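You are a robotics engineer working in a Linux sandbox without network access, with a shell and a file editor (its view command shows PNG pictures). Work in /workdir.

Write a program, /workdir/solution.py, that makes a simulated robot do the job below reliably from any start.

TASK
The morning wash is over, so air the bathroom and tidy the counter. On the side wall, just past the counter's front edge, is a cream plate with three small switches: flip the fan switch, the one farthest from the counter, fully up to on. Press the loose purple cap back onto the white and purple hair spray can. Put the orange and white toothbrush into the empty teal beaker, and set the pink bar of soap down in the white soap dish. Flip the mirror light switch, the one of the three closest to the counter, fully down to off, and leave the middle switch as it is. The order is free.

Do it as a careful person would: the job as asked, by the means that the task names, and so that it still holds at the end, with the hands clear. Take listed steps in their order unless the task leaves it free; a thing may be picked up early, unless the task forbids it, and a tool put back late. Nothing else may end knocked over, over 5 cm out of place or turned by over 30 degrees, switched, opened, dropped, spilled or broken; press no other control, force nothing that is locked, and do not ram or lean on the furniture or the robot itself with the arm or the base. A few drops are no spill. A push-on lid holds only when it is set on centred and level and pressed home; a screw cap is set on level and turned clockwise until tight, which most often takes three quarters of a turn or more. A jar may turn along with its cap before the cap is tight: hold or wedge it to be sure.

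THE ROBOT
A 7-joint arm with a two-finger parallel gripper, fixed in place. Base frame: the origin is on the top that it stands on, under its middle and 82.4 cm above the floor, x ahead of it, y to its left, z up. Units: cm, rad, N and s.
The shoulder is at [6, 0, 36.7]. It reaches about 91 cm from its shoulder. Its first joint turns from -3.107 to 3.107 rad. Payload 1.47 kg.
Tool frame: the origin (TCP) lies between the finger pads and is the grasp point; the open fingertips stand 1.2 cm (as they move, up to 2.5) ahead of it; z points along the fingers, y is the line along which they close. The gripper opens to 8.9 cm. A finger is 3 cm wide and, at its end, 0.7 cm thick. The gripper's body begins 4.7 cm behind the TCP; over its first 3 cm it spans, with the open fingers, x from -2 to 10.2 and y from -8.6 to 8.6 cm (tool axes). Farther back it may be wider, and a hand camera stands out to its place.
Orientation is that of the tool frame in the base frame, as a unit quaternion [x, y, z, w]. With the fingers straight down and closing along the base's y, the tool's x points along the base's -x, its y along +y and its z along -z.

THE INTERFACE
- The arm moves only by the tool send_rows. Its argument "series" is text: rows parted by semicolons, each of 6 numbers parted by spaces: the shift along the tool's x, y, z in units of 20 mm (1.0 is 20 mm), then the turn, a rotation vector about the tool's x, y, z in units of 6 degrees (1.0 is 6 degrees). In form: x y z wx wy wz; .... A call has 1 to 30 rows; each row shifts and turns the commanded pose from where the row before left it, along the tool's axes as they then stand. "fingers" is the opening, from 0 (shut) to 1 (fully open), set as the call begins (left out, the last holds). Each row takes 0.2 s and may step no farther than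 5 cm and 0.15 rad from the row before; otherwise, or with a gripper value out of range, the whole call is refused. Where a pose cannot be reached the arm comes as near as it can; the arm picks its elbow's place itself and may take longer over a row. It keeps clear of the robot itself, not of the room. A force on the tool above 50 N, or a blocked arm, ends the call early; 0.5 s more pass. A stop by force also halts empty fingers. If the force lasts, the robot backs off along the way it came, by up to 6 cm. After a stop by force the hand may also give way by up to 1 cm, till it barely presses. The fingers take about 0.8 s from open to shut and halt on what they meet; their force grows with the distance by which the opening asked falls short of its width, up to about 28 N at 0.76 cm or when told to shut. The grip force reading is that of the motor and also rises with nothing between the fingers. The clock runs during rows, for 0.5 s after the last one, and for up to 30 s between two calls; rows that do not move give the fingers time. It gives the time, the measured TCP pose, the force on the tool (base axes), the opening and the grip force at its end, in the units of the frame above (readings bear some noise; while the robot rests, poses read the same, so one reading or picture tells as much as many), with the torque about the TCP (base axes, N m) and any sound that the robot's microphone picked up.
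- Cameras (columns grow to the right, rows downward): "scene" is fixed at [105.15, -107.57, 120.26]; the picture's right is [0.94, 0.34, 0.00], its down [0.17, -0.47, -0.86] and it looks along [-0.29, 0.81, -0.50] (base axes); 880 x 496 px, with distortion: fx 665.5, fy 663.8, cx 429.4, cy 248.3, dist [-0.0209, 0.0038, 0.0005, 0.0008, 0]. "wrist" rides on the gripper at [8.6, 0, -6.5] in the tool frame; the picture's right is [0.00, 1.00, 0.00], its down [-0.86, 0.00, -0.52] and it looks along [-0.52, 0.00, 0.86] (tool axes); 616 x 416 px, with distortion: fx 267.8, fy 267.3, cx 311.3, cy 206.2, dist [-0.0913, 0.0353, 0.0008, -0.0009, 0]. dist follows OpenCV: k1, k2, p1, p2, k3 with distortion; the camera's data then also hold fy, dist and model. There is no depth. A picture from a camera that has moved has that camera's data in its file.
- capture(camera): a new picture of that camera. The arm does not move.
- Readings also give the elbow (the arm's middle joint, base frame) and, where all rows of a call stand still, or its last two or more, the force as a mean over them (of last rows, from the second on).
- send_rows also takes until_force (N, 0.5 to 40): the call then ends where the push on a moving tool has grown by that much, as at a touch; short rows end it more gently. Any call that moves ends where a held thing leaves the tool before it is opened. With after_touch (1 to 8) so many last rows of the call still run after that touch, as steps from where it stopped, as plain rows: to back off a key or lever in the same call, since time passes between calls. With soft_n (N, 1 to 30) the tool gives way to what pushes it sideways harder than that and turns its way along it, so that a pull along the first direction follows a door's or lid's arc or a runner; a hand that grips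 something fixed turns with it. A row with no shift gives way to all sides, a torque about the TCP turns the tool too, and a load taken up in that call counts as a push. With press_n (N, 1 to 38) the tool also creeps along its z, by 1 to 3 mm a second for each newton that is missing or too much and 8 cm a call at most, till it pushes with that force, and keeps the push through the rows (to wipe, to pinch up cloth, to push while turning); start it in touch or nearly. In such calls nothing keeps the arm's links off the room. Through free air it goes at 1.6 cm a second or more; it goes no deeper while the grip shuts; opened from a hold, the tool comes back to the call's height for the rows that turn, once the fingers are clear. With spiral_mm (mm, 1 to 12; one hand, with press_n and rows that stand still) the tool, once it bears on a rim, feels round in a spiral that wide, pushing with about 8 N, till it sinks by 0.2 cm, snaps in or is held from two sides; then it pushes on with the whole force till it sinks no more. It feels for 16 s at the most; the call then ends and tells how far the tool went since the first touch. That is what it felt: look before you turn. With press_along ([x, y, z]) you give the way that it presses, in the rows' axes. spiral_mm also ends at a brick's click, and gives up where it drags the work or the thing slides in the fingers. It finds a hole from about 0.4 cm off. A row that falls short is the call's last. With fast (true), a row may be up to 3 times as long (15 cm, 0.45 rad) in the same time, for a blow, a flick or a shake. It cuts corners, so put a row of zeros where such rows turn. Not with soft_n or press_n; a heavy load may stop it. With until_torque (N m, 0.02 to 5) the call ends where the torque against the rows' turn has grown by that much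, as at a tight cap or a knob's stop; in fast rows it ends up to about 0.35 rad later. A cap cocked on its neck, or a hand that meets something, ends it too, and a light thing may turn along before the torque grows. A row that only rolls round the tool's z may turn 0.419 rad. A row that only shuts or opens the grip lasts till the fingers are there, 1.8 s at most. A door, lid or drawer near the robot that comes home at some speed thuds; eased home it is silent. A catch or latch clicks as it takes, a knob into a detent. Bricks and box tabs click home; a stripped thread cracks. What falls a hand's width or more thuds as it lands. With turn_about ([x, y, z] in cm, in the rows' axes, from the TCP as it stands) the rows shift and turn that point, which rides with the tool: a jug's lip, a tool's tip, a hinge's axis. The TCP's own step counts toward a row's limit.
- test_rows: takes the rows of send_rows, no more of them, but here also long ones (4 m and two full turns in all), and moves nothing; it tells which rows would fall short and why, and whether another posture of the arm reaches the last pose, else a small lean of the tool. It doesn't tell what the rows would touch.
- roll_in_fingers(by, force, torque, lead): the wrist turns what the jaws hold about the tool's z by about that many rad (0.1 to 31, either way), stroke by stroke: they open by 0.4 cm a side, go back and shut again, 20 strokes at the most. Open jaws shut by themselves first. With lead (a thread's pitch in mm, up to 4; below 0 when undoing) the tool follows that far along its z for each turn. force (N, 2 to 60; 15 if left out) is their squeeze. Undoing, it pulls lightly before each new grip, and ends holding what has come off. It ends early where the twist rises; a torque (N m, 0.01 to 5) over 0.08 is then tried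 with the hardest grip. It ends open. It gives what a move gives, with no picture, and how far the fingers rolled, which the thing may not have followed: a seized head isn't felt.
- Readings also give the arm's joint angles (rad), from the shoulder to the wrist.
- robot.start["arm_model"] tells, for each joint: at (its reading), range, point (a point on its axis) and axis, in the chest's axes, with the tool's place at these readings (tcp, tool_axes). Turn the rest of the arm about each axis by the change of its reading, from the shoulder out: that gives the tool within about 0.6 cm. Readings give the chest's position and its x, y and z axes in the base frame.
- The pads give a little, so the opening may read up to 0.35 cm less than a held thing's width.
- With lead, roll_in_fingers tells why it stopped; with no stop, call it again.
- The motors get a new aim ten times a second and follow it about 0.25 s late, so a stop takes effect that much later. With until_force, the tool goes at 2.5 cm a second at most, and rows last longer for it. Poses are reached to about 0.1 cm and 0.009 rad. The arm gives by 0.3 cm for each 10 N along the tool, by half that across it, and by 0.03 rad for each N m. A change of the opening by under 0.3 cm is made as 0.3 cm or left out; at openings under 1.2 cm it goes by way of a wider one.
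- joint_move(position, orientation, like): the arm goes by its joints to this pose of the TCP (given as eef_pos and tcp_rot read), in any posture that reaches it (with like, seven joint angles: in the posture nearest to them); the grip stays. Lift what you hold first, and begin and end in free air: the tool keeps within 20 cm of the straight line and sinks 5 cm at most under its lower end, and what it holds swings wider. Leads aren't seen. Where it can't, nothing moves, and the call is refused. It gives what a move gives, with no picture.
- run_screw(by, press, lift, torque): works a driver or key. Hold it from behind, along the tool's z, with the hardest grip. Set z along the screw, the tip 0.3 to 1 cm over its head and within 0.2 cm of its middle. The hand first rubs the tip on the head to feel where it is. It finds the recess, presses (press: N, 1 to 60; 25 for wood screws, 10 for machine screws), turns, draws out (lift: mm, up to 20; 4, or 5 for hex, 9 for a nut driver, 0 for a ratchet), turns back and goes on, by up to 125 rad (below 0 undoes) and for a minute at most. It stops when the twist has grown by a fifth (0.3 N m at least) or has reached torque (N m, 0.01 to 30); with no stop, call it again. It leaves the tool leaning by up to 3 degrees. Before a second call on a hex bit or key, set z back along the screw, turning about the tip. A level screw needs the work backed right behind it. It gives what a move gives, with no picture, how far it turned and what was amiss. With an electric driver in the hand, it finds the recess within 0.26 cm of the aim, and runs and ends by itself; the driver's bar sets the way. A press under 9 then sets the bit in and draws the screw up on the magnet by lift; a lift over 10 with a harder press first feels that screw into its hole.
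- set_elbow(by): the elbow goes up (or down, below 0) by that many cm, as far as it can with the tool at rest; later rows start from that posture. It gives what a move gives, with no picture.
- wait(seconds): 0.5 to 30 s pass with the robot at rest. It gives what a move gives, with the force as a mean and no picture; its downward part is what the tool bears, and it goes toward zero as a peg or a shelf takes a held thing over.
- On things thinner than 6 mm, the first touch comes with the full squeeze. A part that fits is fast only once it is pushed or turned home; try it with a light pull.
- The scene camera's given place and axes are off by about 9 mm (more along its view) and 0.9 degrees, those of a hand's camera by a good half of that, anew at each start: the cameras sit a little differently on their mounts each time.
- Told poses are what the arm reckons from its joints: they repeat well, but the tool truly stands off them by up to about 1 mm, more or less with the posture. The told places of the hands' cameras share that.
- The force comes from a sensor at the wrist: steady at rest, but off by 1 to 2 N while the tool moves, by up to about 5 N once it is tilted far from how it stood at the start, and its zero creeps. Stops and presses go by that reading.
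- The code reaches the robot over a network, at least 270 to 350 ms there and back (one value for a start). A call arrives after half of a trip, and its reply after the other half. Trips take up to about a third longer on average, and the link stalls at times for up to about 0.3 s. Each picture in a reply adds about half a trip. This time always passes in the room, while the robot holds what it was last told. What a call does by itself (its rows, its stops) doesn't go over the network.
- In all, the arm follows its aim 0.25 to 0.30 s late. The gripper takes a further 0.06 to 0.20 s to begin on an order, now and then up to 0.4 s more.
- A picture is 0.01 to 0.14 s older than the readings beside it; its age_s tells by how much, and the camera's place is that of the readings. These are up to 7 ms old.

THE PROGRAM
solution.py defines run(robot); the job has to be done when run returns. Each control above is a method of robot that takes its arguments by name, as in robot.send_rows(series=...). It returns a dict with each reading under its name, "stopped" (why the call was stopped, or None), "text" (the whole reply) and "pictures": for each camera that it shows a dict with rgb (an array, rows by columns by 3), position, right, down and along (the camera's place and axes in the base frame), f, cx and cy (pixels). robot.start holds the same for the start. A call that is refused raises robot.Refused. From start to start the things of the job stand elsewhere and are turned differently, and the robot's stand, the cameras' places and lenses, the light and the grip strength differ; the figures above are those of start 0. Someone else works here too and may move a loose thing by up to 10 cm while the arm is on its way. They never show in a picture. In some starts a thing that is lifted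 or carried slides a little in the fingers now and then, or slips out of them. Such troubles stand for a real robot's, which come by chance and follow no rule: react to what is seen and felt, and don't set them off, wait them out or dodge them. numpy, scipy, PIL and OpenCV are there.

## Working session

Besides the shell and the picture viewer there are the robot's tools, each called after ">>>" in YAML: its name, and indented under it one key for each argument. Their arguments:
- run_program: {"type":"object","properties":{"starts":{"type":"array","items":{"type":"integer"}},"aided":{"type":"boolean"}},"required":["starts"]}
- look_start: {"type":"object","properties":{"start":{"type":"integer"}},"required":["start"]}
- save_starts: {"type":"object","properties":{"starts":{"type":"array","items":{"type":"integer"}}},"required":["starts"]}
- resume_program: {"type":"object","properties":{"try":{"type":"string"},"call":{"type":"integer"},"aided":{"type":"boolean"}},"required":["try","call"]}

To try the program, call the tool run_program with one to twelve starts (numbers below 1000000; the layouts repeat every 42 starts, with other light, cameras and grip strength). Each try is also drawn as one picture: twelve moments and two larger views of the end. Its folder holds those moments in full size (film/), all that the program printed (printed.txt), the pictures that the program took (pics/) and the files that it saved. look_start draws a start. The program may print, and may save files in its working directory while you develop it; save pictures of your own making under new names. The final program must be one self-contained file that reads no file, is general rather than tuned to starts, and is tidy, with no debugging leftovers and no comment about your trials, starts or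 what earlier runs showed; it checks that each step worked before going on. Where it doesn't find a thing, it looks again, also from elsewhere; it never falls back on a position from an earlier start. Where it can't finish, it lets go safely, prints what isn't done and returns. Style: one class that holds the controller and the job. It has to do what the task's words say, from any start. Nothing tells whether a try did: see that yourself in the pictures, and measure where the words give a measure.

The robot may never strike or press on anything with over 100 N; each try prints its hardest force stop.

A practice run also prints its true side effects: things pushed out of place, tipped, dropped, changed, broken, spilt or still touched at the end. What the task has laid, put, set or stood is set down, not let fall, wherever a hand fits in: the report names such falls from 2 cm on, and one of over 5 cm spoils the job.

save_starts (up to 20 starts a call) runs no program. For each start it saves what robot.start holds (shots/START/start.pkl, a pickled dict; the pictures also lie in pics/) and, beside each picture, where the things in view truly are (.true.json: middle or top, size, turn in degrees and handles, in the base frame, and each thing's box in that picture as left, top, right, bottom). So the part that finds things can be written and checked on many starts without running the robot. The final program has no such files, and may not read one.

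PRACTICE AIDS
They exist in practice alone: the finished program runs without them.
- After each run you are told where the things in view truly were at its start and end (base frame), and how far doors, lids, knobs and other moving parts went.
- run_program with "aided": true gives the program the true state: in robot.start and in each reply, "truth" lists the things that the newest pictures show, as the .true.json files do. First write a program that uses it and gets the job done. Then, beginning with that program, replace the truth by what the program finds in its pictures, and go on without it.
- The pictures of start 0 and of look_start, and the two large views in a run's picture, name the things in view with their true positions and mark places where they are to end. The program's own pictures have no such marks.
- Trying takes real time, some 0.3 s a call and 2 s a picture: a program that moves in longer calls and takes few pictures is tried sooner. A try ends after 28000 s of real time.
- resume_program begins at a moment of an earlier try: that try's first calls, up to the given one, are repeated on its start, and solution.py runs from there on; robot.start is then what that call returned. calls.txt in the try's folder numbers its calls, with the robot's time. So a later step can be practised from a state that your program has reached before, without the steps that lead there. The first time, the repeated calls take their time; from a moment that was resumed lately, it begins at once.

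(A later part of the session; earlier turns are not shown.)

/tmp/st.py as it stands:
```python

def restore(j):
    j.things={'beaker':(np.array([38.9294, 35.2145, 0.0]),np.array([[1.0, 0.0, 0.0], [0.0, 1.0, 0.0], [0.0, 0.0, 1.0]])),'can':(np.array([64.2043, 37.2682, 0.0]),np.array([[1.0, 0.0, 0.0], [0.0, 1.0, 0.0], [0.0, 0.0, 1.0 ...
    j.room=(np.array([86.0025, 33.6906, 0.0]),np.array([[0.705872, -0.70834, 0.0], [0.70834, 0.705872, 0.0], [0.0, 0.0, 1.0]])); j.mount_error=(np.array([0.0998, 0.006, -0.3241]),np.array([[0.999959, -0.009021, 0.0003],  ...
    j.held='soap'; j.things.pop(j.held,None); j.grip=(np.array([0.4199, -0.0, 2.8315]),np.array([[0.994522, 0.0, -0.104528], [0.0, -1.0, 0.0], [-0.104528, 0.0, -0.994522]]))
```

>>> run_program:
  starts: [1001,1020,1021,1022,1023,1025,1026,1028,1030,1034,1036,1040]
  aided: true

```text
start 1001: the program ran to its end; ended at 456 s after 260 calls; force stops 0; side effects: none; picture: runs/044_start1001/film.png
truly, at the start (base frame, cm): fan switch middle [88.4, 29.6, 32.0], turned to -26.0 degrees (shut -26.0, open 26.0); hair spray can middle [40.9, 32.8, 7.7], turned -167.0 degrees; toothbrush middle [32.2, 10.7, 0.8], turned 92.0 degrees; tooth beaker middle [45.1, 41.9, 5.0], turned 45.0 degrees; bar of soap middle [22.6, -0.2, 1.5], turned -52.0 degrees; soap dish middle [29.0, 27.6, 1.2], turned 45.0 degrees; mirror light switch middle [81.9, 36.1, 33.2], turned to 26.0 degrees (shut -26.0, open 26.0)
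truly, at the end (base frame, cm): fan switch middle [88.4, 29.6, 32.0], turned to -26.0 degrees (shut -26.0, open 26.0); hair spray can middle [40.6, 32.6, 7.7], turned -167.0 degrees; toothbrush middle [50.2, 41.1, 8.8], turned 134.0 degrees; tooth beaker middle [51.3, 39.2, 5.0], turned 45.0 degrees; bar of soap middle [29.2, 27.6, 2.4], turned -135.0 degrees; soap dish middle [29.0, 27.6, 1.2], turned 45.0 degrees; mirror light switch middle [81.9, 36.1, 33.2], turned to 26.0 degrees (shut -26.0, open 26.0); lid middle [40.6, 32.6, 14.4], turned 46.0 degrees; hair dryer plug middle [47.4, 68.6, 19.6], turned -45.0 degrees; hairbrush middle [20.4, 34.0, 2.0], turned 49.0 degrees; hair dryer cord middle [27.9, 61.2, 1.8]; hair dryer middle [7.8, 45.4, 2.6], turned -9.0 degrees; top right drawer middle [41.0, 45.2, -15.2], slid to 0.0 (shut 0.0, open 42.0); ceiling light switch middle [85.2, 32.8, 33.2], turned to 26.0 degrees (shut -26.0, open 26.0); dryer nozzle middle [6.9, 33.4, 2.8], turned -9.0 degrees
truly, parts that move: fan switch turns from -26 (shut) to 26 (open) degrees: -26 at the start, -26 to -26 on the way, -26 at the end; mirror light switch turns from -26 (shut) to 26 (open) degrees: 26 at the start, 26 to 26 on the way, 26 at the end; hair dryer switch slides from 0 (shut) to 30 (open) mm: -0 at the start, -0 to -0 on the way, -0 at the end; ceiling light switch turns from -26 (shut) to 26 (open) degrees: 26 at the start, 26 to 26 on the way, 26 at the end; top right drawer slides from 0 (shut) to 420 (open) mm: 0 at the start, 0 to 0 on the way, 0 at the end; right cupboard door turns from 0 (shut) to 105 (open) degrees: 0 at the start, 0 to 0 on the way, 0 at the end; middle right drawer slides from 0 (shut) to 420 (open) mm: 0 at the start, 0 to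 0 on the way, 0 at the end
home home drop
The job is done.

start 1020: the program ran to its end; ended at 689 s after 377 calls; force stops 0; side effects: none; picture: runs/044_start1020/film.png
truly, at the start (base frame, cm): fan switch middle [93.4, -36.6, 32.0], turned to -26.0 degrees (shut -26.0, open 26.0); hair spray can middle [61.1, -0.5, 7.7], turned 180.0 degrees; toothbrush middle [75.8, -10.2, 0.8], turned -27.0 degrees; tooth beaker middle [71.2, 4.8, 5.0], turned 35.0 degrees; bar of soap middle [27.8, 11.6, 1.5], turned 76.0 degrees; soap dish middle [33.1, -7.8, 1.2], turned 5.0 degrees; mirror light switch middle [93.4, -27.4, 33.2], turned to 26.0 degrees (shut -26.0, open 26.0); refill cap middle [35.0, 38.5, 18.9], turned -6.0 degrees
truly, at the end (base frame, cm): fan switch middle [93.4, -36.6, 32.0], turned to -26.0 degrees (shut -26.0, open 26.0); hair spray can middle [61.1, -0.6, 7.7], turned 180.0 degrees; toothbrush middle [70.7, 3.0, 9.0], turned -82.0 degrees; tooth beaker middle [70.3, 4.8, 5.0], turned 35.0 degrees; bar of soap middle [32.8, -7.6, 2.4], turned 5.0 degrees; soap dish middle [33.1, -7.8, 1.2], turned 5.0 degrees; mirror light switch middle [93.4, -27.4, 33.2], turned to 26.0 degrees (shut -26.0, open 26.0); lid middle [61.1, -0.6, 14.4], turned 22.0 degrees; hair dryer plug middle [92.0, 20.0, 19.6], turned -90.0 degrees; hairbrush middle [48.5, 14.6, 2.0], turned 4.0 degrees; hair dryer cord middle [73.0, 28.5, 1.8]; hair dryer middle [47.6, 31.6, 2.6], turned -54.0 degrees; hair dryer switch middle [48.8, 34.6, 2.3], slid to -0.0 (shut 0.0, open 3.0); top right drawer middle [70.9, 7.9, -15.2], slid to 0.0 (shut 0.0, open 42.0); dryer nozzle middle [38.5, 23.7, 2.8], turned -54.0 degrees; toothbrush charger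 plug middle [92.0, 40.0, 19.6], turned -90.0 degrees
truly, parts that move: fan switch turns from -26 (shut) to 26 (open) degrees: -26 at the start, -26 to -26 on the way, -26 at the end; mirror light switch turns from -26 (shut) to 26 (open) degrees: 26 at the start, 26 to 26 on the way, 26 at the end; hair dryer switch slides from 0 (shut) to 30 (open) mm: -0 at the start, -0 to -0 on the way, -0 at the end; ceiling light switch turns from -26 (shut) to 26 (open) degrees: 26 at the start, 26 to 26 on the way, 26 at the end; top right drawer slides from 0 (shut) to 420 (open) mm: 0 at the start, 0 to 0 on the way, 0 at the end; shampoo bottle flip lid turns from 0 (shut) to 150 (open) degrees: -0 at the start, -0 to -0 on the way, -0 at the end; right cupboard door turns from 0 (shut) to 105 (open) degrees: 0 at the start, 0 to 0 on the way, 0 at the end; middle right drawer slides from 0 (shut) to 420 (open) mm: 0 at the start, 0 to 0 on the way, 0 at the end
slide drop home
The job is done.

start 1021: the program ran to its end; ended at 585 s after 382 calls; force stops 0; side effects: none; picture: runs/044_start1021/film.png
truly, at the start (base frame, cm): fan switch middle [88.4, 36.7, 32.0], turned to -26.0 degrees (shut -26.0, open 26.0); hair spray can middle [59.5, 49.9, 7.7], turned -98.0 degrees; toothbrush middle [44.5, 32.9, 0.8], turned 8.0 degrees; tooth beaker middle [41.0, 52.2, 5.0], turned -30.0 degrees; bar of soap middle [24.3, 18.6, 1.5], turned -165.0 degrees; soap dish middle [29.0, 34.6, 1.2], turned 45.0 degrees; mirror light switch middle [81.9, 43.2, 33.2], turned to 26.0 degrees (shut -26.0, open 26.0)
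truly, at the end (base frame, cm): fan switch middle [88.4, 36.7, 32.0], turned to -26.0 degrees (shut -26.0, open 26.0); hair spray can middle [59.7, 49.9, 7.7], turned -98.0 degrees; toothbrush middle [42.6, 53.1, 9.0], turned 28.0 degrees; tooth beaker middle [41.0, 52.2, 5.0], turned -31.0 degrees; bar of soap middle [24.3, 18.6, 1.5], turned -165.0 degrees; soap dish middle [29.0, 34.6, 1.2], turned 45.0 degrees; mirror light switch middle [81.9, 43.2, 33.2], turned to 26.0 degrees (shut -26.0, open 26.0); lid middle [59.7, 49.9, 14.4], turned 55.0 degrees; ceiling light switch middle [85.2, 39.9, 33.2], turned to 26.0 degrees (shut -26.0, open 26.0); hair dryer cord middle [27.9, 68.3, 1.8]; hairbrush middle [20.4, 41.1, 2.0], turned 49.0 degrees; top right drawer middle [41.0, 52.2, -15.2], slid to 0.0 (shut 0.0, open 42.0)
truly, parts that move: fan switch turns from -26 (shut) to 26 (open) degrees: -26 at the start, -26 to -26 on the way, -26 at the end; mirror light switch turns from -26 (shut) to 26 (open) degrees: 26 at the start, 26 to 26 on the way, 26 at the end; ceiling light switch turns from -26 (shut) to 26 (open) degrees: 26 at the start, 26 to 26 on the way, 26 at the end; hair dryer switch slides from 0 (shut) to 30 (open) mm: -0 at the start, -0 to -0 on the way, -0 at the end; top right drawer slides from 0 (shut) to 420 (open) mm: 0 at the start, 0 to 0 on the way, 0 at the end; toothbrush button slides from 0 (shut) to 2 (open) mm: -0 at the start, -0 to -0 on the way, -0 at the end; middle right drawer slides from 0 (shut) to 420 (open) mm: 0 at the start, 0 to 0 on the way, 0 at the end
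home none slide
Not done: the soap is not in its dish: the soap is not to be seen.

start 1022: the program ran to its end; ended at 707 s after 441 calls; force stops 0; side effects: soap bar tipped; picture: runs/044_start1022/film.png
truly, at the start (base frame, cm): fan switch middle [92.0, 40.2, 32.0], turned to -26.0 degrees (shut -26.0, open 26.0); hair spray can middle [44.0, 36.3, 7.7], turned -69.0 degrees; toothbrush middle [62.3, 50.7, 0.8], turned -145.0 degrees; tooth beaker middle [46.9, 52.2, 5.0], turned -64.0 degrees; bar of soap middle [14.1, 23.0, 1.5], turned 24.0 degrees; soap dish middle [32.5, 38.2, 1.2], turned 45.0 degrees; mirror light switch middle [85.5, 46.7, 33.2], turned to 26.0 degrees (shut -26.0, open 26.0)
truly, at the end (base frame, cm): fan switch middle [92.0, 40.2, 32.0], turned to -26.0 degrees (shut -26.0, open 26.0); hair spray can middle [44.1, 36.3, 7.7], turned -69.0 degrees; toothbrush middle [46.0, 53.9, 9.0], turned 108.0 degrees; tooth beaker middle [46.9, 52.2, 5.0], turned -64.0 degrees; bar of soap middle [12.9, 35.1, 2.8], turned -28.0 degrees; soap dish middle [32.5, 38.2, 1.2], turned 45.0 degrees; mirror light switch middle [85.5, 46.7, 33.2], turned to 26.0 degrees (shut -26.0, open 26.0); dryer nozzle middle [10.4, 44.0, 2.8], turned -9.0 degrees; hairbrush middle [24.3, 44.9, 2.0], turned 51.0 degrees; hair dryer middle [11.3, 56.0, 2.6], turned -9.0 degrees; comb middle [-2.5, 33.6, 0.2], turned 38.0 degrees; soap refill bottle middle [-2.5, 52.0, 9.8], turned 39.0 degrees; lid middle [-12.0, 43.1, 9.1], turned 45.0 degrees; lid middle [44.1, 36.3, 14.4], turned 64.0 degrees; hair dryer switch middle [10.1, 59.0, 2.3], slid to -0.0 (shut 0.0, open 3.0); multivitamin bottle middle [-12.0, 43.1, 4.8], turned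 45.0 degrees
truly, parts that move: fan switch turns from -26 (shut) to 26 (open) degrees: -26 at the start, -26 to -26 on the way, -26 at the end; mirror light switch turns from -26 (shut) to 26 (open) degrees: 26 at the start, 26 to 26 on the way, 26 at the end; hair dryer switch slides from 0 (shut) to 30 (open) mm: -0 at the start, -0 to -0 on the way, -0 at the end; ceiling light switch turns from -26 (shut) to 26 (open) degrees: 26 at the start, 26 to 26 on the way, 26 at the end; shampoo bottle flip lid turns from 0 (shut) to 150 (open) degrees: -0 at the start, -0 to -0 on the way, -0 at the end; top right drawer slides from 0 (shut) to 420 (open) mm: 0 at the start, 0 to 0 on the way, 0 at the end; middle right drawer slides from 0 (shut) to 420 (open) mm: 0 at the start, 0 to 0 on the way, 0 at the end
home home slide
Not done: the soap is not in its dish: the soap is not to be seen.

start 1023: the program ran to its end; ended at 391 s after 219 calls; force stops 0; side effects: none; picture: runs/044_start1023/film.png
truly, at the start (base frame, cm): fan switch middle [33.1, -84.9, 32.0], turned to -26.0 degrees (shut -26.0, open 26.0); hair spray can middle [46.1, -52.4, 7.7], turned -107.0 degrees; toothbrush middle [28.9, -47.6, 0.8], turned -60.0 degrees; tooth beaker middle [61.7, -48.8, 5.0], turned -34.0 degrees; bar of soap middle [8.4, -21.4, 1.5], turned -63.0 degrees; soap dish middle [48.3, -37.0, 1.2], turned -145.0 degrees; mirror light switch middle [39.7, -78.4, 33.2], turned to 26.0 degrees (shut -26.0, open 26.0)
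truly, at the end (base frame, cm): fan switch middle [33.1, -84.9, 32.0], turned to -26.0 degrees (shut -26.0, open 26.0); hair spray can middle [46.0, -52.5, 7.7], turned -107.0 degrees; toothbrush middle [63.1, -50.0, 9.1], turned -42.0 degrees; tooth beaker middle [61.7, -48.8, 5.0], turned -34.0 degrees; bar of soap middle [48.5, -36.8, 2.4], turned 35.0 degrees; soap dish middle [48.3, -37.0, 1.2], turned -145.0 degrees; mirror light switch middle [39.7, -78.4, 33.2], turned to 26.0 degrees (shut -26.0, open 26.0); lid middle [46.0, -52.5, 14.4], turned -67.0 degrees; hair dryer plug middle [72.1, -43.8, 19.6], turned -135.0 degrees; hair dryer cord middle [64.7, -24.4, 1.8]; hairbrush middle [37.5, -16.9, 2.0], turned -41.0 degrees; top right drawer middle [48.7, -37.5, -15.2], slid to 0.0 (shut 0.0, open 42.0); toothbrush charger cord middle [83.4, -22.8, 7.4]; hair dryer middle [49.0, -4.2, 2.6], turned -99.0 degrees; ceiling light switch middle [36.4, -81.6, 33.2], turned to 26.0 degrees (shut -26.0, open 26.0)
truly, parts that move: fan switch turns from -26 (shut) to 26 (open) degrees: -26 at the start, -26 to -26 on the way, -26 at the end; mirror light switch turns from -26 (shut) to 26 (open) degrees: 26 at the start, 26 to 26 on the way, 26 at the end; hair dryer switch slides from 0 (shut) to 30 (open) mm: -0 at the start, -0 to -0 on the way, -0 at the end; ceiling light switch turns from -26 (shut) to 26 (open) degrees: 26 at the start, 26 to 26 on the way, 26 at the end; top right drawer slides from 0 (shut) to 420 (open) mm: 0 at the start, 0 to 0 on the way, 0 at the end; right cupboard door turns from 0 (shut) to 105 (open) degrees: 0 at the start, 0 to 0 on the way, 0 at the end; toothbrush button slides from 0 (shut) to 2 (open) mm: -0 at the start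, -0 to -0 on the way, -0 at the end; middle right drawer slides from 0 (shut) to 420 (open) mm: 0 at the start, 0 to 0 on the way, 0 at the end
home home home
The job is done.

start 1025: the program ran to its end; ended at 545 s after 306 calls; force stops 0; side effects: none; picture: runs/044_start1025/film.png
truly, at the start (base frame, cm): fan switch middle [93.4, -36.6, 32.0], turned to -26.0 degrees (shut -26.0, open 26.0); hair spray can middle [77.0, -1.1, 7.7], turned 91.0 degrees; toothbrush middle [69.3, -7.4, 0.8], turned -72.0 degrees; tooth beaker middle [69.2, 9.3, 5.0], turned 135.0 degrees; bar of soap middle [22.9, -8.6, 1.5], turned -95.0 degrees; soap dish middle [27.0, 11.1, 1.2], turned -146.0 degrees; mirror light switch middle [93.4, -27.4, 33.2], turned to 26.0 degrees (shut -26.0, open 26.0)
truly, at the end (base frame, cm): fan switch middle [93.4, -36.6, 32.0], turned to -26.0 degrees (shut -26.0, open 26.0); hair spray can middle [77.1, -1.0, 7.7], turned 91.0 degrees; toothbrush middle [70.9, 9.9, 9.0], turned 21.0 degrees; tooth beaker middle [69.2, 9.3, 5.0], turned 135.0 degrees; bar of soap middle [27.0, 10.8, 2.4], turned -145.0 degrees; soap dish middle [27.0, 11.1, 1.2], turned -145.0 degrees; mirror light switch middle [93.4, -27.4, 33.2], turned to 26.0 degrees (shut -26.0, open 26.0); lid middle [77.1, -1.0, 14.4], turned 39.0 degrees; hairbrush middle [48.5, 14.6, 2.0], turned 4.0 degrees; hair dryer plug middle [92.0, 20.0, 19.6], turned -90.0 degrees; hair dryer cord middle [73.0, 28.5, 1.8]; hair dryer middle [47.6, 31.6, 2.6], turned -54.0 degrees; hair dryer switch middle [48.8, 34.6, 2.3], slid to -0.0 (shut 0.0, open 3.0); dryer nozzle middle [38.5, 23.7, 2.8], turned -54.0 degrees; top right drawer middle [70.9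, 7.9, -15.2], slid to 0.0 (shut 0.0, open 42.0); toothbrush head middle [74.0, 48.7, 20.4], turned 0.0 degrees
truly, parts that move: fan switch turns from -26 (shut) to 26 (open) degrees: -26 at the start, -26 to -26 on the way, -26 at the end; mirror light switch turns from -26 (shut) to 26 (open) degrees: 26 at the start, 26 to 26 on the way, 26 at the end; hair dryer switch slides from 0 (shut) to 30 (open) mm: -0 at the start, -0 to -0 on the way, -0 at the end; ceiling light switch turns from -26 (shut) to 26 (open) degrees: 26 at the start, 26 to 26 on the way, 26 at the end; top right drawer slides from 0 (shut) to 420 (open) mm: 0 at the start, 0 to 0 on the way, 0 at the end; right cupboard door turns from 0 (shut) to 105 (open) degrees: 0 at the start, 0 to 0 on the way, 0 at the end; left cupboard door turns from 0 (shut) to 105 (open) degrees: 0 at the start, 0 to 0 on the way, 0 at the end; middle right drawer slides from 0 (shut) to 420 (open) mm: 0 at the start, 0 to 0 on the way, 0 at the end
drop home drop
The job is done.

start 1026: the program ran to its end; ended at 521 s after 283 calls; force stops 0; side effects: none; picture: runs/044_start1026/film.png
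truly, at the start (base frame, cm): fan switch middle [93.4, -36.6, 32.0], turned to -26.0 degrees (shut -26.0, open 26.0); hair spray can middle [64.7, -2.9, 7.7], turned -70.0 degrees; toothbrush middle [65.0, -8.0, 0.8], turned 0.0 degrees; tooth beaker middle [53.3, 2.7, 5.0], turned -93.0 degrees; bar of soap middle [28.2, -11.3, 1.5], turned -118.0 degrees; soap dish middle [27.0, 10.6, 1.2], turned 151.0 degrees; mirror light switch middle [93.4, -27.4, 33.2], turned to 26.0 degrees (shut -26.0, open 26.0)
truly, at the end (base frame, cm): fan switch middle [93.4, -36.6, 32.0], turned to -26.0 degrees (shut -26.0, open 26.0); hair spray can middle [64.8, -3.0, 7.7], turned -71.0 degrees; toothbrush middle [51.7, 1.7, 9.0], turned -136.0 degrees; tooth beaker middle [53.3, 2.7, 5.0], turned -93.0 degrees; bar of soap middle [27.0, 10.4, 2.4], turned 152.0 degrees; soap dish middle [27.0, 10.6, 1.2], turned 151.0 degrees; mirror light switch middle [93.4, -27.4, 33.2], turned to 26.0 degrees (shut -26.0, open 26.0); lid middle [64.8, -3.0, 14.4], turned -10.0 degrees; hairbrush middle [48.5, 14.6, 2.0], turned 4.0 degrees; dryer nozzle middle [38.5, 23.7, 2.8], turned -54.0 degrees; hair dryer middle [47.6, 31.6, 2.6], turned -54.0 degrees; refill cap middle [35.0, 38.5, 18.9], turned -6.0 degrees; hair dryer switch middle [48.8, 34.6, 2.3], slid to -0.0 (shut 0.0, open 3.0); soap refill bottle middle [35.0, 38.5, 9.8], turned -6.0 degrees; comb middle [22.0, 25.5, 0.2], turned -7.0 degrees; hair dryer cord middle [73.0, 28.5, 1.8]
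truly, parts that move: fan switch turns from -26 (shut) to 26 (open) degrees: -26 at the start, -26 to -26 on the way, -26 at the end; mirror light switch turns from -26 (shut) to 26 (open) degrees: 26 at the start, 26 to 26 on the way, 26 at the end; hair dryer switch slides from 0 (shut) to 30 (open) mm: -0 at the start, -0 to -0 on the way, -0 at the end; ceiling light switch turns from -26 (shut) to 26 (open) degrees: 26 at the start, 26 to 26 on the way, 26 at the end; top right drawer slides from 0 (shut) to 420 (open) mm: 0 at the start, 0 to 0 on the way, 0 at the end; right cupboard door turns from 0 (shut) to 105 (open) degrees: 0 at the start, 0 to 0 on the way, 0 at the end; middle right drawer slides from 0 (shut) to 420 (open) mm: 0 at the start, 0 to 0 on the way, 0 at the end
drop slide slide
The job is done.

start 1028: the program ran to its end; ended at 794 s after 471 calls; force stops 0; side effects: none; picture: runs/044_start1028/film.png
truly, at the start (base frame, cm): fan switch middle [84.9, 33.1, 32.0], turned to -26.0 degrees (shut -26.0, open 26.0); hair spray can middle [48.0, 41.4, 7.7], turned 67.0 degrees; toothbrush middle [58.5, 40.8, 0.8], turned -146.0 degrees; tooth beaker middle [38.1, 49.1, 5.0], turned 128.0 degrees; bar of soap middle [18.1, 19.7, 1.5], turned 164.0 degrees; soap dish middle [35.3, 21.6, 1.2], turned 36.0 degrees; mirror light switch middle [78.4, 39.6, 33.2], turned to 26.0 degrees (shut -26.0, open 26.0)
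truly, at the end (base frame, cm): fan switch middle [84.9, 33.1, 32.0], turned to -26.0 degrees (shut -26.0, open 26.0); hair spray can middle [48.0, 41.4, 7.7], turned 67.0 degrees; toothbrush middle [39.4, 51.4, 8.6], turned 59.0 degrees; tooth beaker middle [38.1, 49.1, 5.0], turned 128.0 degrees; bar of soap middle [35.5, 21.5, 2.4], turned -143.0 degrees; soap dish middle [35.3, 21.6, 1.2], turned 36.0 degrees; mirror light switch middle [78.4, 39.6, 33.2], turned to 26.0 degrees (shut -26.0, open 26.0); lid middle [48.0, 41.4, 14.4], turned 109.0 degrees; hair dryer plug middle [43.8, 72.1, 19.6], turned -45.0 degrees; hairbrush middle [16.9, 37.5, 2.0], turned 49.0 degrees; hair dryer cord middle [24.4, 64.7, 1.8]; hair dryer middle [4.2, 49.0, 2.6], turned -9.0 degrees; top right drawer middle [37.5, 48.7, -15.2], slid to 0.0 (shut 0.0, open 42.0); dryer nozzle middle [3.4, 36.9, 2.8], turned -9.0 degrees; hair dryer switch middle [3.0, 51.9, 2.3], slid to -0.0 (shut 0.0, open 3.0); toothbrush charger cord middle [22.9, 83.4, 7.4]
truly, parts that move: fan switch turns from -26 (shut) to 26 (open) degrees: -26 at the start, -26 to -26 on the way, -26 at the end; mirror light switch turns from -26 (shut) to 26 (open) degrees: 26 at the start, 26 to 26 on the way, 26 at the end; ceiling light switch turns from -26 (shut) to 26 (open) degrees: 26 at the start, 26 to 26 on the way, 26 at the end; top right drawer slides from 0 (shut) to 420 (open) mm: 0 at the start, 0 to 0 on the way, 0 at the end; hair dryer switch slides from 0 (shut) to 30 (open) mm: -0 at the start, -0 to -0 on the way, -0 at the end; right cupboard door turns from 0 (shut) to 105 (open) degrees: 0 at the start, 0 to 0 on the way, 0 at the end; middle right drawer slides from 0 (shut) to 420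 (open) mm: 0 at the start, 0 to 0 on the way, 0 at the end; toothbrush button slides from 0 (shut) to 2 (open) mm: -0 at the start, -0 to -0 on the way, -0 at the end
home drop drop
The job is done.

start 1030: the program ran to its end; ended at 377 s after 208 calls; force stops 0; side effects: none; picture: runs/044_start1030/film.png
truly, at the start (base frame, cm): fan switch middle [92.0, 40.2, 32.0], turned to -26.0 degrees (shut -26.0, open 26.0); hair spray can middle [61.1, 55.6, 7.7], turned 72.0 degrees; toothbrush middle [52.0, 33.3, 0.8], turned 30.0 degrees; tooth beaker middle [45.1, 47.6, 5.0], turned 109.0 degrees; bar of soap middle [36.2, 38.2, 1.5], turned -52.0 degrees; soap dish middle [13.6, 25.2, 1.2], turned -36.0 degrees; mirror light switch middle [85.5, 46.7, 33.2], turned to 26.0 degrees (shut -26.0, open 26.0)
truly, at the end (base frame, cm): fan switch middle [92.0, 40.2, 32.0], turned to -26.0 degrees (shut -26.0, open 26.0); hair spray can middle [61.0, 55.5, 7.7], turned 72.0 degrees; toothbrush middle [47.0, 49.4, 9.9], turned 34.0 degrees; tooth beaker middle [45.2, 47.7, 5.0], turned 109.0 degrees; bar of soap middle [36.2, 38.2, 1.5], turned -52.0 degrees; soap dish middle [13.8, 27.1, 1.2], turned -36.0 degrees; mirror light switch middle [85.5, 46.7, 33.2], turned to 26.0 degrees (shut -26.0, open 26.0); lid middle [61.0, 55.5, 14.4], turned 29.0 degrees; hairbrush middle [24.0, 44.6, 2.0], turned 49.0 degrees; hair dryer middle [11.3, 56.0, 2.6], turned -9.0 degrees; hair dryer plug middle [50.9, 79.2, 19.6], turned -45.0 degrees; hair dryer cord middle [31.5, 71.8, 1.8]; dryer nozzle middle [10.4, 44.0, 2.8], turned -9.0 degrees; top right drawer middle [44.6, 55.8, -15.2], slid to 0.0 (shut 0.0, open 42.0); hair dryer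 switch middle [10.1, 59.0, 2.3], slid to -0.0 (shut 0.0, open 3.0)
truly, parts that move: fan switch turns from -26 (shut) to 26 (open) degrees: -26 at the start, -26 to -26 on the way, -26 at the end; mirror light switch turns from -26 (shut) to 26 (open) degrees: 26 at the start, 26 to 26 on the way, 26 at the end; ceiling light switch turns from -26 (shut) to 26 (open) degrees: 26 at the start, 26 to 26 on the way, 26 at the end; hair dryer switch slides from 0 (shut) to 30 (open) mm: -0 at the start, -0 to -0 on the way, -0 at the end; top right drawer slides from 0 (shut) to 420 (open) mm: 0 at the start, 0 to 0 on the way, 0 at the end; middle right drawer slides from 0 (shut) to 420 (open) mm: 0 at the start, 0 to 0 on the way, 0 at the end
home home home
Not done: the soap is not in its dish: the hand has no room to bring the soap to the dish.

start 1034: the program ran to its end; ended at 315 s after 183 calls; force stops 0; side effects: none; picture: runs/044_start1034/film.png
truly, at the start (base frame, cm): fan switch middle [84.9, 19.0, 32.0], turned to -26.0 degrees (shut -26.0, open 26.0); hair spray can middle [57.0, 30.0, 7.7], turned 165.0 degrees; toothbrush middle [45.5, 17.2, 0.8], turned 171.0 degrees; tooth beaker middle [35.8, 27.3, 5.0], turned -42.0 degrees; bar of soap middle [16.9, -12.0, 1.5], turned 113.0 degrees; soap dish middle [22.3, 6.3, 1.2], turned -107.0 degrees; mirror light switch middle [78.4, 25.5, 33.2], turned to 26.0 degrees (shut -26.0, open 26.0)
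truly, at the end (base frame, cm): fan switch middle [84.9, 19.0, 32.0], turned to -26.0 degrees (shut -26.0, open 26.0); hair spray can middle [57.1, 29.9, 7.7], turned 165.0 degrees; toothbrush middle [34.8, 25.7, 9.0], turned -120.0 degrees; tooth beaker middle [35.8, 27.3, 5.0], turned -43.0 degrees; bar of soap middle [18.3, -5.7, 1.5], turned 114.0 degrees; soap dish middle [22.3, 6.3, 1.2], turned -107.0 degrees; lid middle [57.1, 29.9, 14.4], turned 35.0 degrees; hairbrush middle [16.9, 23.4, 2.0], turned 49.0 degrees; hair dryer middle [4.2, 34.8, 2.6], turned -9.0 degrees; hair dryer cord middle [24.4, 50.6, 1.8]; hair dryer switch middle [3.0, 37.8, 2.3], slid to -0.0 (shut 0.0, open 3.0); top right drawer middle [37.5, 34.6, -15.2], slid to 0.0 (shut 0.0, open 42.0); refill cap middle [-9.5, 30.8, 18.9], turned 39.0 degrees
truly, parts that move: fan switch turns from -26 (shut) to 26 (open) degrees: -26 at the start, -26 to -26 on the way, -26 at the end; mirror light switch turns from -26 (shut) to 26 (open) degrees: 26 at the start, 26 to 26 on the way, 26 at the end; ceiling light switch turns from -26 (shut) to 26 (open) degrees: 26 at the start, 26 to 26 on the way, 26 at the end; toothbrush button slides from 0 (shut) to 2 (open) mm: -0 at the start, -0 to -0 on the way, -0 at the end; top right drawer slides from 0 (shut) to 420 (open) mm: 0 at the start, 0 to 0 on the way, 0 at the end; hair dryer switch slides from 0 (shut) to 30 (open) mm: -0 at the start, -0 to -0 on the way, -0 at the end; middle right drawer slides from 0 (shut) to 420 (open) mm: 0 at the start, 0 to 0 on the way, 0 at the end
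slide home home
Not done: the soap is not in its dish: the hand has no room to bring the soap to the dish.

start 1036: the program ran to its end; ended at 420 s after 231 calls; force stops 0; side effects: none; picture: runs/044_start1036/film.png
truly, at the start (base frame, cm): fan switch middle [88.4, 29.6, 32.0], turned to -26.0 degrees (shut -26.0, open 26.0); hair spray can middle [64.1, 37.3, 7.7], turned 131.0 degrees; toothbrush middle [51.2, 36.8, 0.8], turned 119.0 degrees; tooth beaker middle [39.0, 35.2, 5.0], turned -72.0 degrees; bar of soap middle [28.9, 10.2, 1.5], turned -166.0 degrees; soap dish middle [29.0, 27.6, 1.2], turned 45.0 degrees; mirror light switch middle [81.9, 36.1, 33.2], turned to 26.0 degrees (shut -26.0, open 26.0)
truly, at the end (base frame, cm): fan switch middle [88.4, 29.6, 32.0], turned to -26.0 degrees (shut -26.0, open 26.0); hair spray can middle [64.2, 37.2, 7.7], turned 132.0 degrees; toothbrush middle [37.9, 33.7, 9.0], turned -117.0 degrees; tooth beaker middle [39.0, 35.2, 5.0], turned -72.0 degrees; bar of soap middle [29.2, 27.7, 2.4], turned 44.0 degrees; soap dish middle [29.0, 27.7, 1.2], turned 45.0 degrees; mirror light switch middle [81.9, 36.1, 33.2], turned to 26.0 degrees (shut -26.0, open 26.0); hairbrush middle [20.4, 34.0, 2.0], turned 49.0 degrees; hair dryer middle [7.8, 45.4, 2.6], turned -9.0 degrees; lid middle [64.2, 37.2, 14.4], turned 26.0 degrees; dryer nozzle middle [6.9, 33.4, 2.8], turned -9.0 degrees; hair dryer cord middle [27.9, 61.2, 1.8]; hair dryer switch middle [6.5, 48.4, 2.3], slid to -0.0 (shut 0.0, open 3.0); hair dryer plug middle [47.4, 68.6, 19.6], turned -45.0 degrees; top right drawer middle [41.0, 45.2, -15.2], slid to 0.0 (shut 0.0, open 42.0); soap refill bottle middle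 [-6.0, 41.4, 9.8], turned 39.0 degrees
truly, parts that move: fan switch turns from -26 (shut) to 26 (open) degrees: -26 at the start, -26 to -26 on the way, -26 at the end; mirror light switch turns from -26 (shut) to 26 (open) degrees: 26 at the start, 26 to 26 on the way, 26 at the end; hair dryer switch slides from 0 (shut) to 30 (open) mm: -0 at the start, -0 to -0 on the way, -0 at the end; ceiling light switch turns from -26 (shut) to 26 (open) degrees: 26 at the start, 26 to 26 on the way, 26 at the end; top right drawer slides from 0 (shut) to 420 (open) mm: 0 at the start, 0 to 0 on the way, 0 at the end; right cupboard door turns from 0 (shut) to 105 (open) degrees: 0 at the start, 0 to 0 on the way, 0 at the end; middle right drawer slides from 0 (shut) to 420 (open) mm: 0 at the start, 0 to 0 on the way, 0 at the end
home home home
The job is done.

start 1040: the program ran to its end; ended at 834 s after 464 calls; force stops 0; side effects: none; picture: runs/044_start1040/film.png
truly, at the start (base frame, cm): fan switch middle [84.9, 33.1, 32.0], turned to -26.0 degrees (shut -26.0, open 26.0); hair spray can middle [59.2, 52.2, 7.7], turned -145.0 degrees; toothbrush middle [50.0, 33.9, 0.8], turned -145.0 degrees; tooth beaker middle [39.5, 48.6, 5.0], turned -141.0 degrees; bar of soap middle [20.4, 7.1, 1.5], turned 120.0 degrees; soap dish middle [27.2, 23.0, 1.2], turned -53.0 degrees; mirror light switch middle [78.4, 39.6, 33.2], turned to 26.0 degrees (shut -26.0, open 26.0)
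truly, at the end (base frame, cm): fan switch middle [84.9, 33.1, 32.0], turned to -26.0 degrees (shut -26.0, open 26.0); hair spray can middle [58.9, 52.1, 7.7], turned -146.0 degrees; toothbrush middle [34.3, 53.1, 0.8], turned -150.0 degrees; tooth beaker middle [39.4, 47.8, 5.0], turned 172.0 degrees; bar of soap middle [27.2, 23.0, 2.4], turned -53.0 degrees; soap dish middle [27.2, 23.0, 1.2], turned -53.0 degrees; mirror light switch middle [78.4, 39.6, 33.2], turned to 26.0 degrees (shut -26.0, open 26.0); hair dryer cord middle [24.4, 64.8, 1.8]; hair dryer plug middle [43.8, 72.1, 19.6], turned -45.0 degrees; hairbrush middle [16.9, 37.5, 2.0], turned 49.0 degrees; hair dryer middle [4.2, 49.0, 2.6], turned -9.0 degrees; lid middle [58.9, 52.1, 14.4], turned 168.0 degrees; hair dryer switch middle [3.0, 51.9, 2.3], slid to -0.0 (shut 0.0, open 3.0); dryer nozzle middle [3.4, 36.9, 2.8], turned -9.0 degrees; toothbrush charger plug middle [29.7, 86.2, 19.6], turned -45.0 degrees; toothbrush charger cord middle [22.9, 83.4, 7.4]
truly, parts that move: fan switch turns from -26 (shut) to 26 (open) degrees: -26 at the start, -26 to -26 on the way, -26 at the end; mirror light switch turns from -26 (shut) to 26 (open) degrees: 26 at the start, 26 to 26 on the way, 26 at the end; ceiling light switch turns from -26 (shut) to 26 (open) degrees: 26 at the start, 26 to 26 on the way, 26 at the end; top right drawer slides from 0 (shut) to 420 (open) mm: 0 at the start, 0 to 0 on the way, 0 at the end; hair dryer switch slides from 0 (shut) to 30 (open) mm: -0 at the start, -0 to -0 on the way, -0 at the end; right cupboard door turns from 0 (shut) to 105 (open) degrees: 0 at the start, 0 to 0 on the way, 0 at the end; middle right drawer slides from 0 (shut) to 420 (open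) mm: 0 at the start, 0 to 0 on the way, 0 at the end; toothbrush button slides from 0 (shut) to 2 (open) mm: -0 at the start, -0 to -0 on the way, -0 at the end
drop home home
Not done: the toothbrush is not in the beaker: the fingers missed the brush.
```

```bash
cd /workdir; ls; Q=1 python3 dev/st.py 044
```

```text
__pycache__
dev
mk.sh
old
pics
runs
shots
solution.py
src
start0
view
1001 INJ homedish; 100 soap can't be brought to dish as it i; 180 MOVED beaker 7@13; 180 beaker gone; INJ homecan; 234 can gone; INJ dropbrush; 335 brush slip; 357 brush gone
1020 INJ slidesoap; INJ dropcap; 216 cap slip; lay_down:brush; INJ homebeaker; lay_down:brush
1021 101 soap is not to be seen; INJ slidebrush; 475 soap is not to be seen
1022 push:soap; 88 MOVED soap 7@9; 88 soap gone; push:soap; 146 MOVED soap 5@25; INJ homedish; 191 soap slip; 194 TILT soap 84; 226 soap is not to be seen; INJ homecan; 449 cap did not come to rest in its place; INJ slidebrush; 596 soap is not to be seen
1023 INJ homedish; 104 dish gone; INJ homecan; 201 can gone; INJ homebeaker; 328 beaker gone
1025 lay_down:soap; 107 soap slip; lay_down:soap; INJ homecan; 344 can gone; INJ dropbrush; 442 brush slip
1026 INJ dropsoap; 113 soap slip; 125 MOVED soap 3@23; INJ slidecap; lay_down:brush; 339 brush gone; lay_down:brush; INJ slidebrush
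1028 push:soap; 112 MOVED soap 4@23; INJ homedish; 158 dish gone; INJ dropcap; 267 cap slip; 270 MOVED cap 4@23; 270 TILT cap 90; lay_down:cap; 382 TILT cap 90; lay_down:cap; lay_down:brush; INJ dropbrush; 654 brush slip; 706 MOVED brush 6@26
1030 push:dish; 112 hand has no room to bring soap to the; INJ homecan; 181 cap did not come to rest in its place; INJ homebeaker; 311 beaker gone; 376 hand has no room to bring soap to the
1034 push:soap; 83 MOVED soap 6@10; 83 soap gone; 94 hand has no room to bring soap to the; INJ homecan; 142 can gone; INJ homebeaker; 253 brush did not come to rest in its place; 315 hand has no room to bring soap to the
1036 INJ homedish; 106 dish gone; INJ homecan; 240 can gone; INJ homebeaker; 357 beaker gone
1040 INJ dropsoap; 110 soap slip; 119 MOVED soap 3@23; INJ homecan; 269 can gone; INJ homebeaker; 409 beaker gone; 459 view beaker brush slipped out of fing; 460 view beaker arm was stopped on its way; 506 brush did not come to rest in its place; 551 fingers missed brush; 666 fingers did not get down to counter b; 706 fingers missed brush; refused1
```

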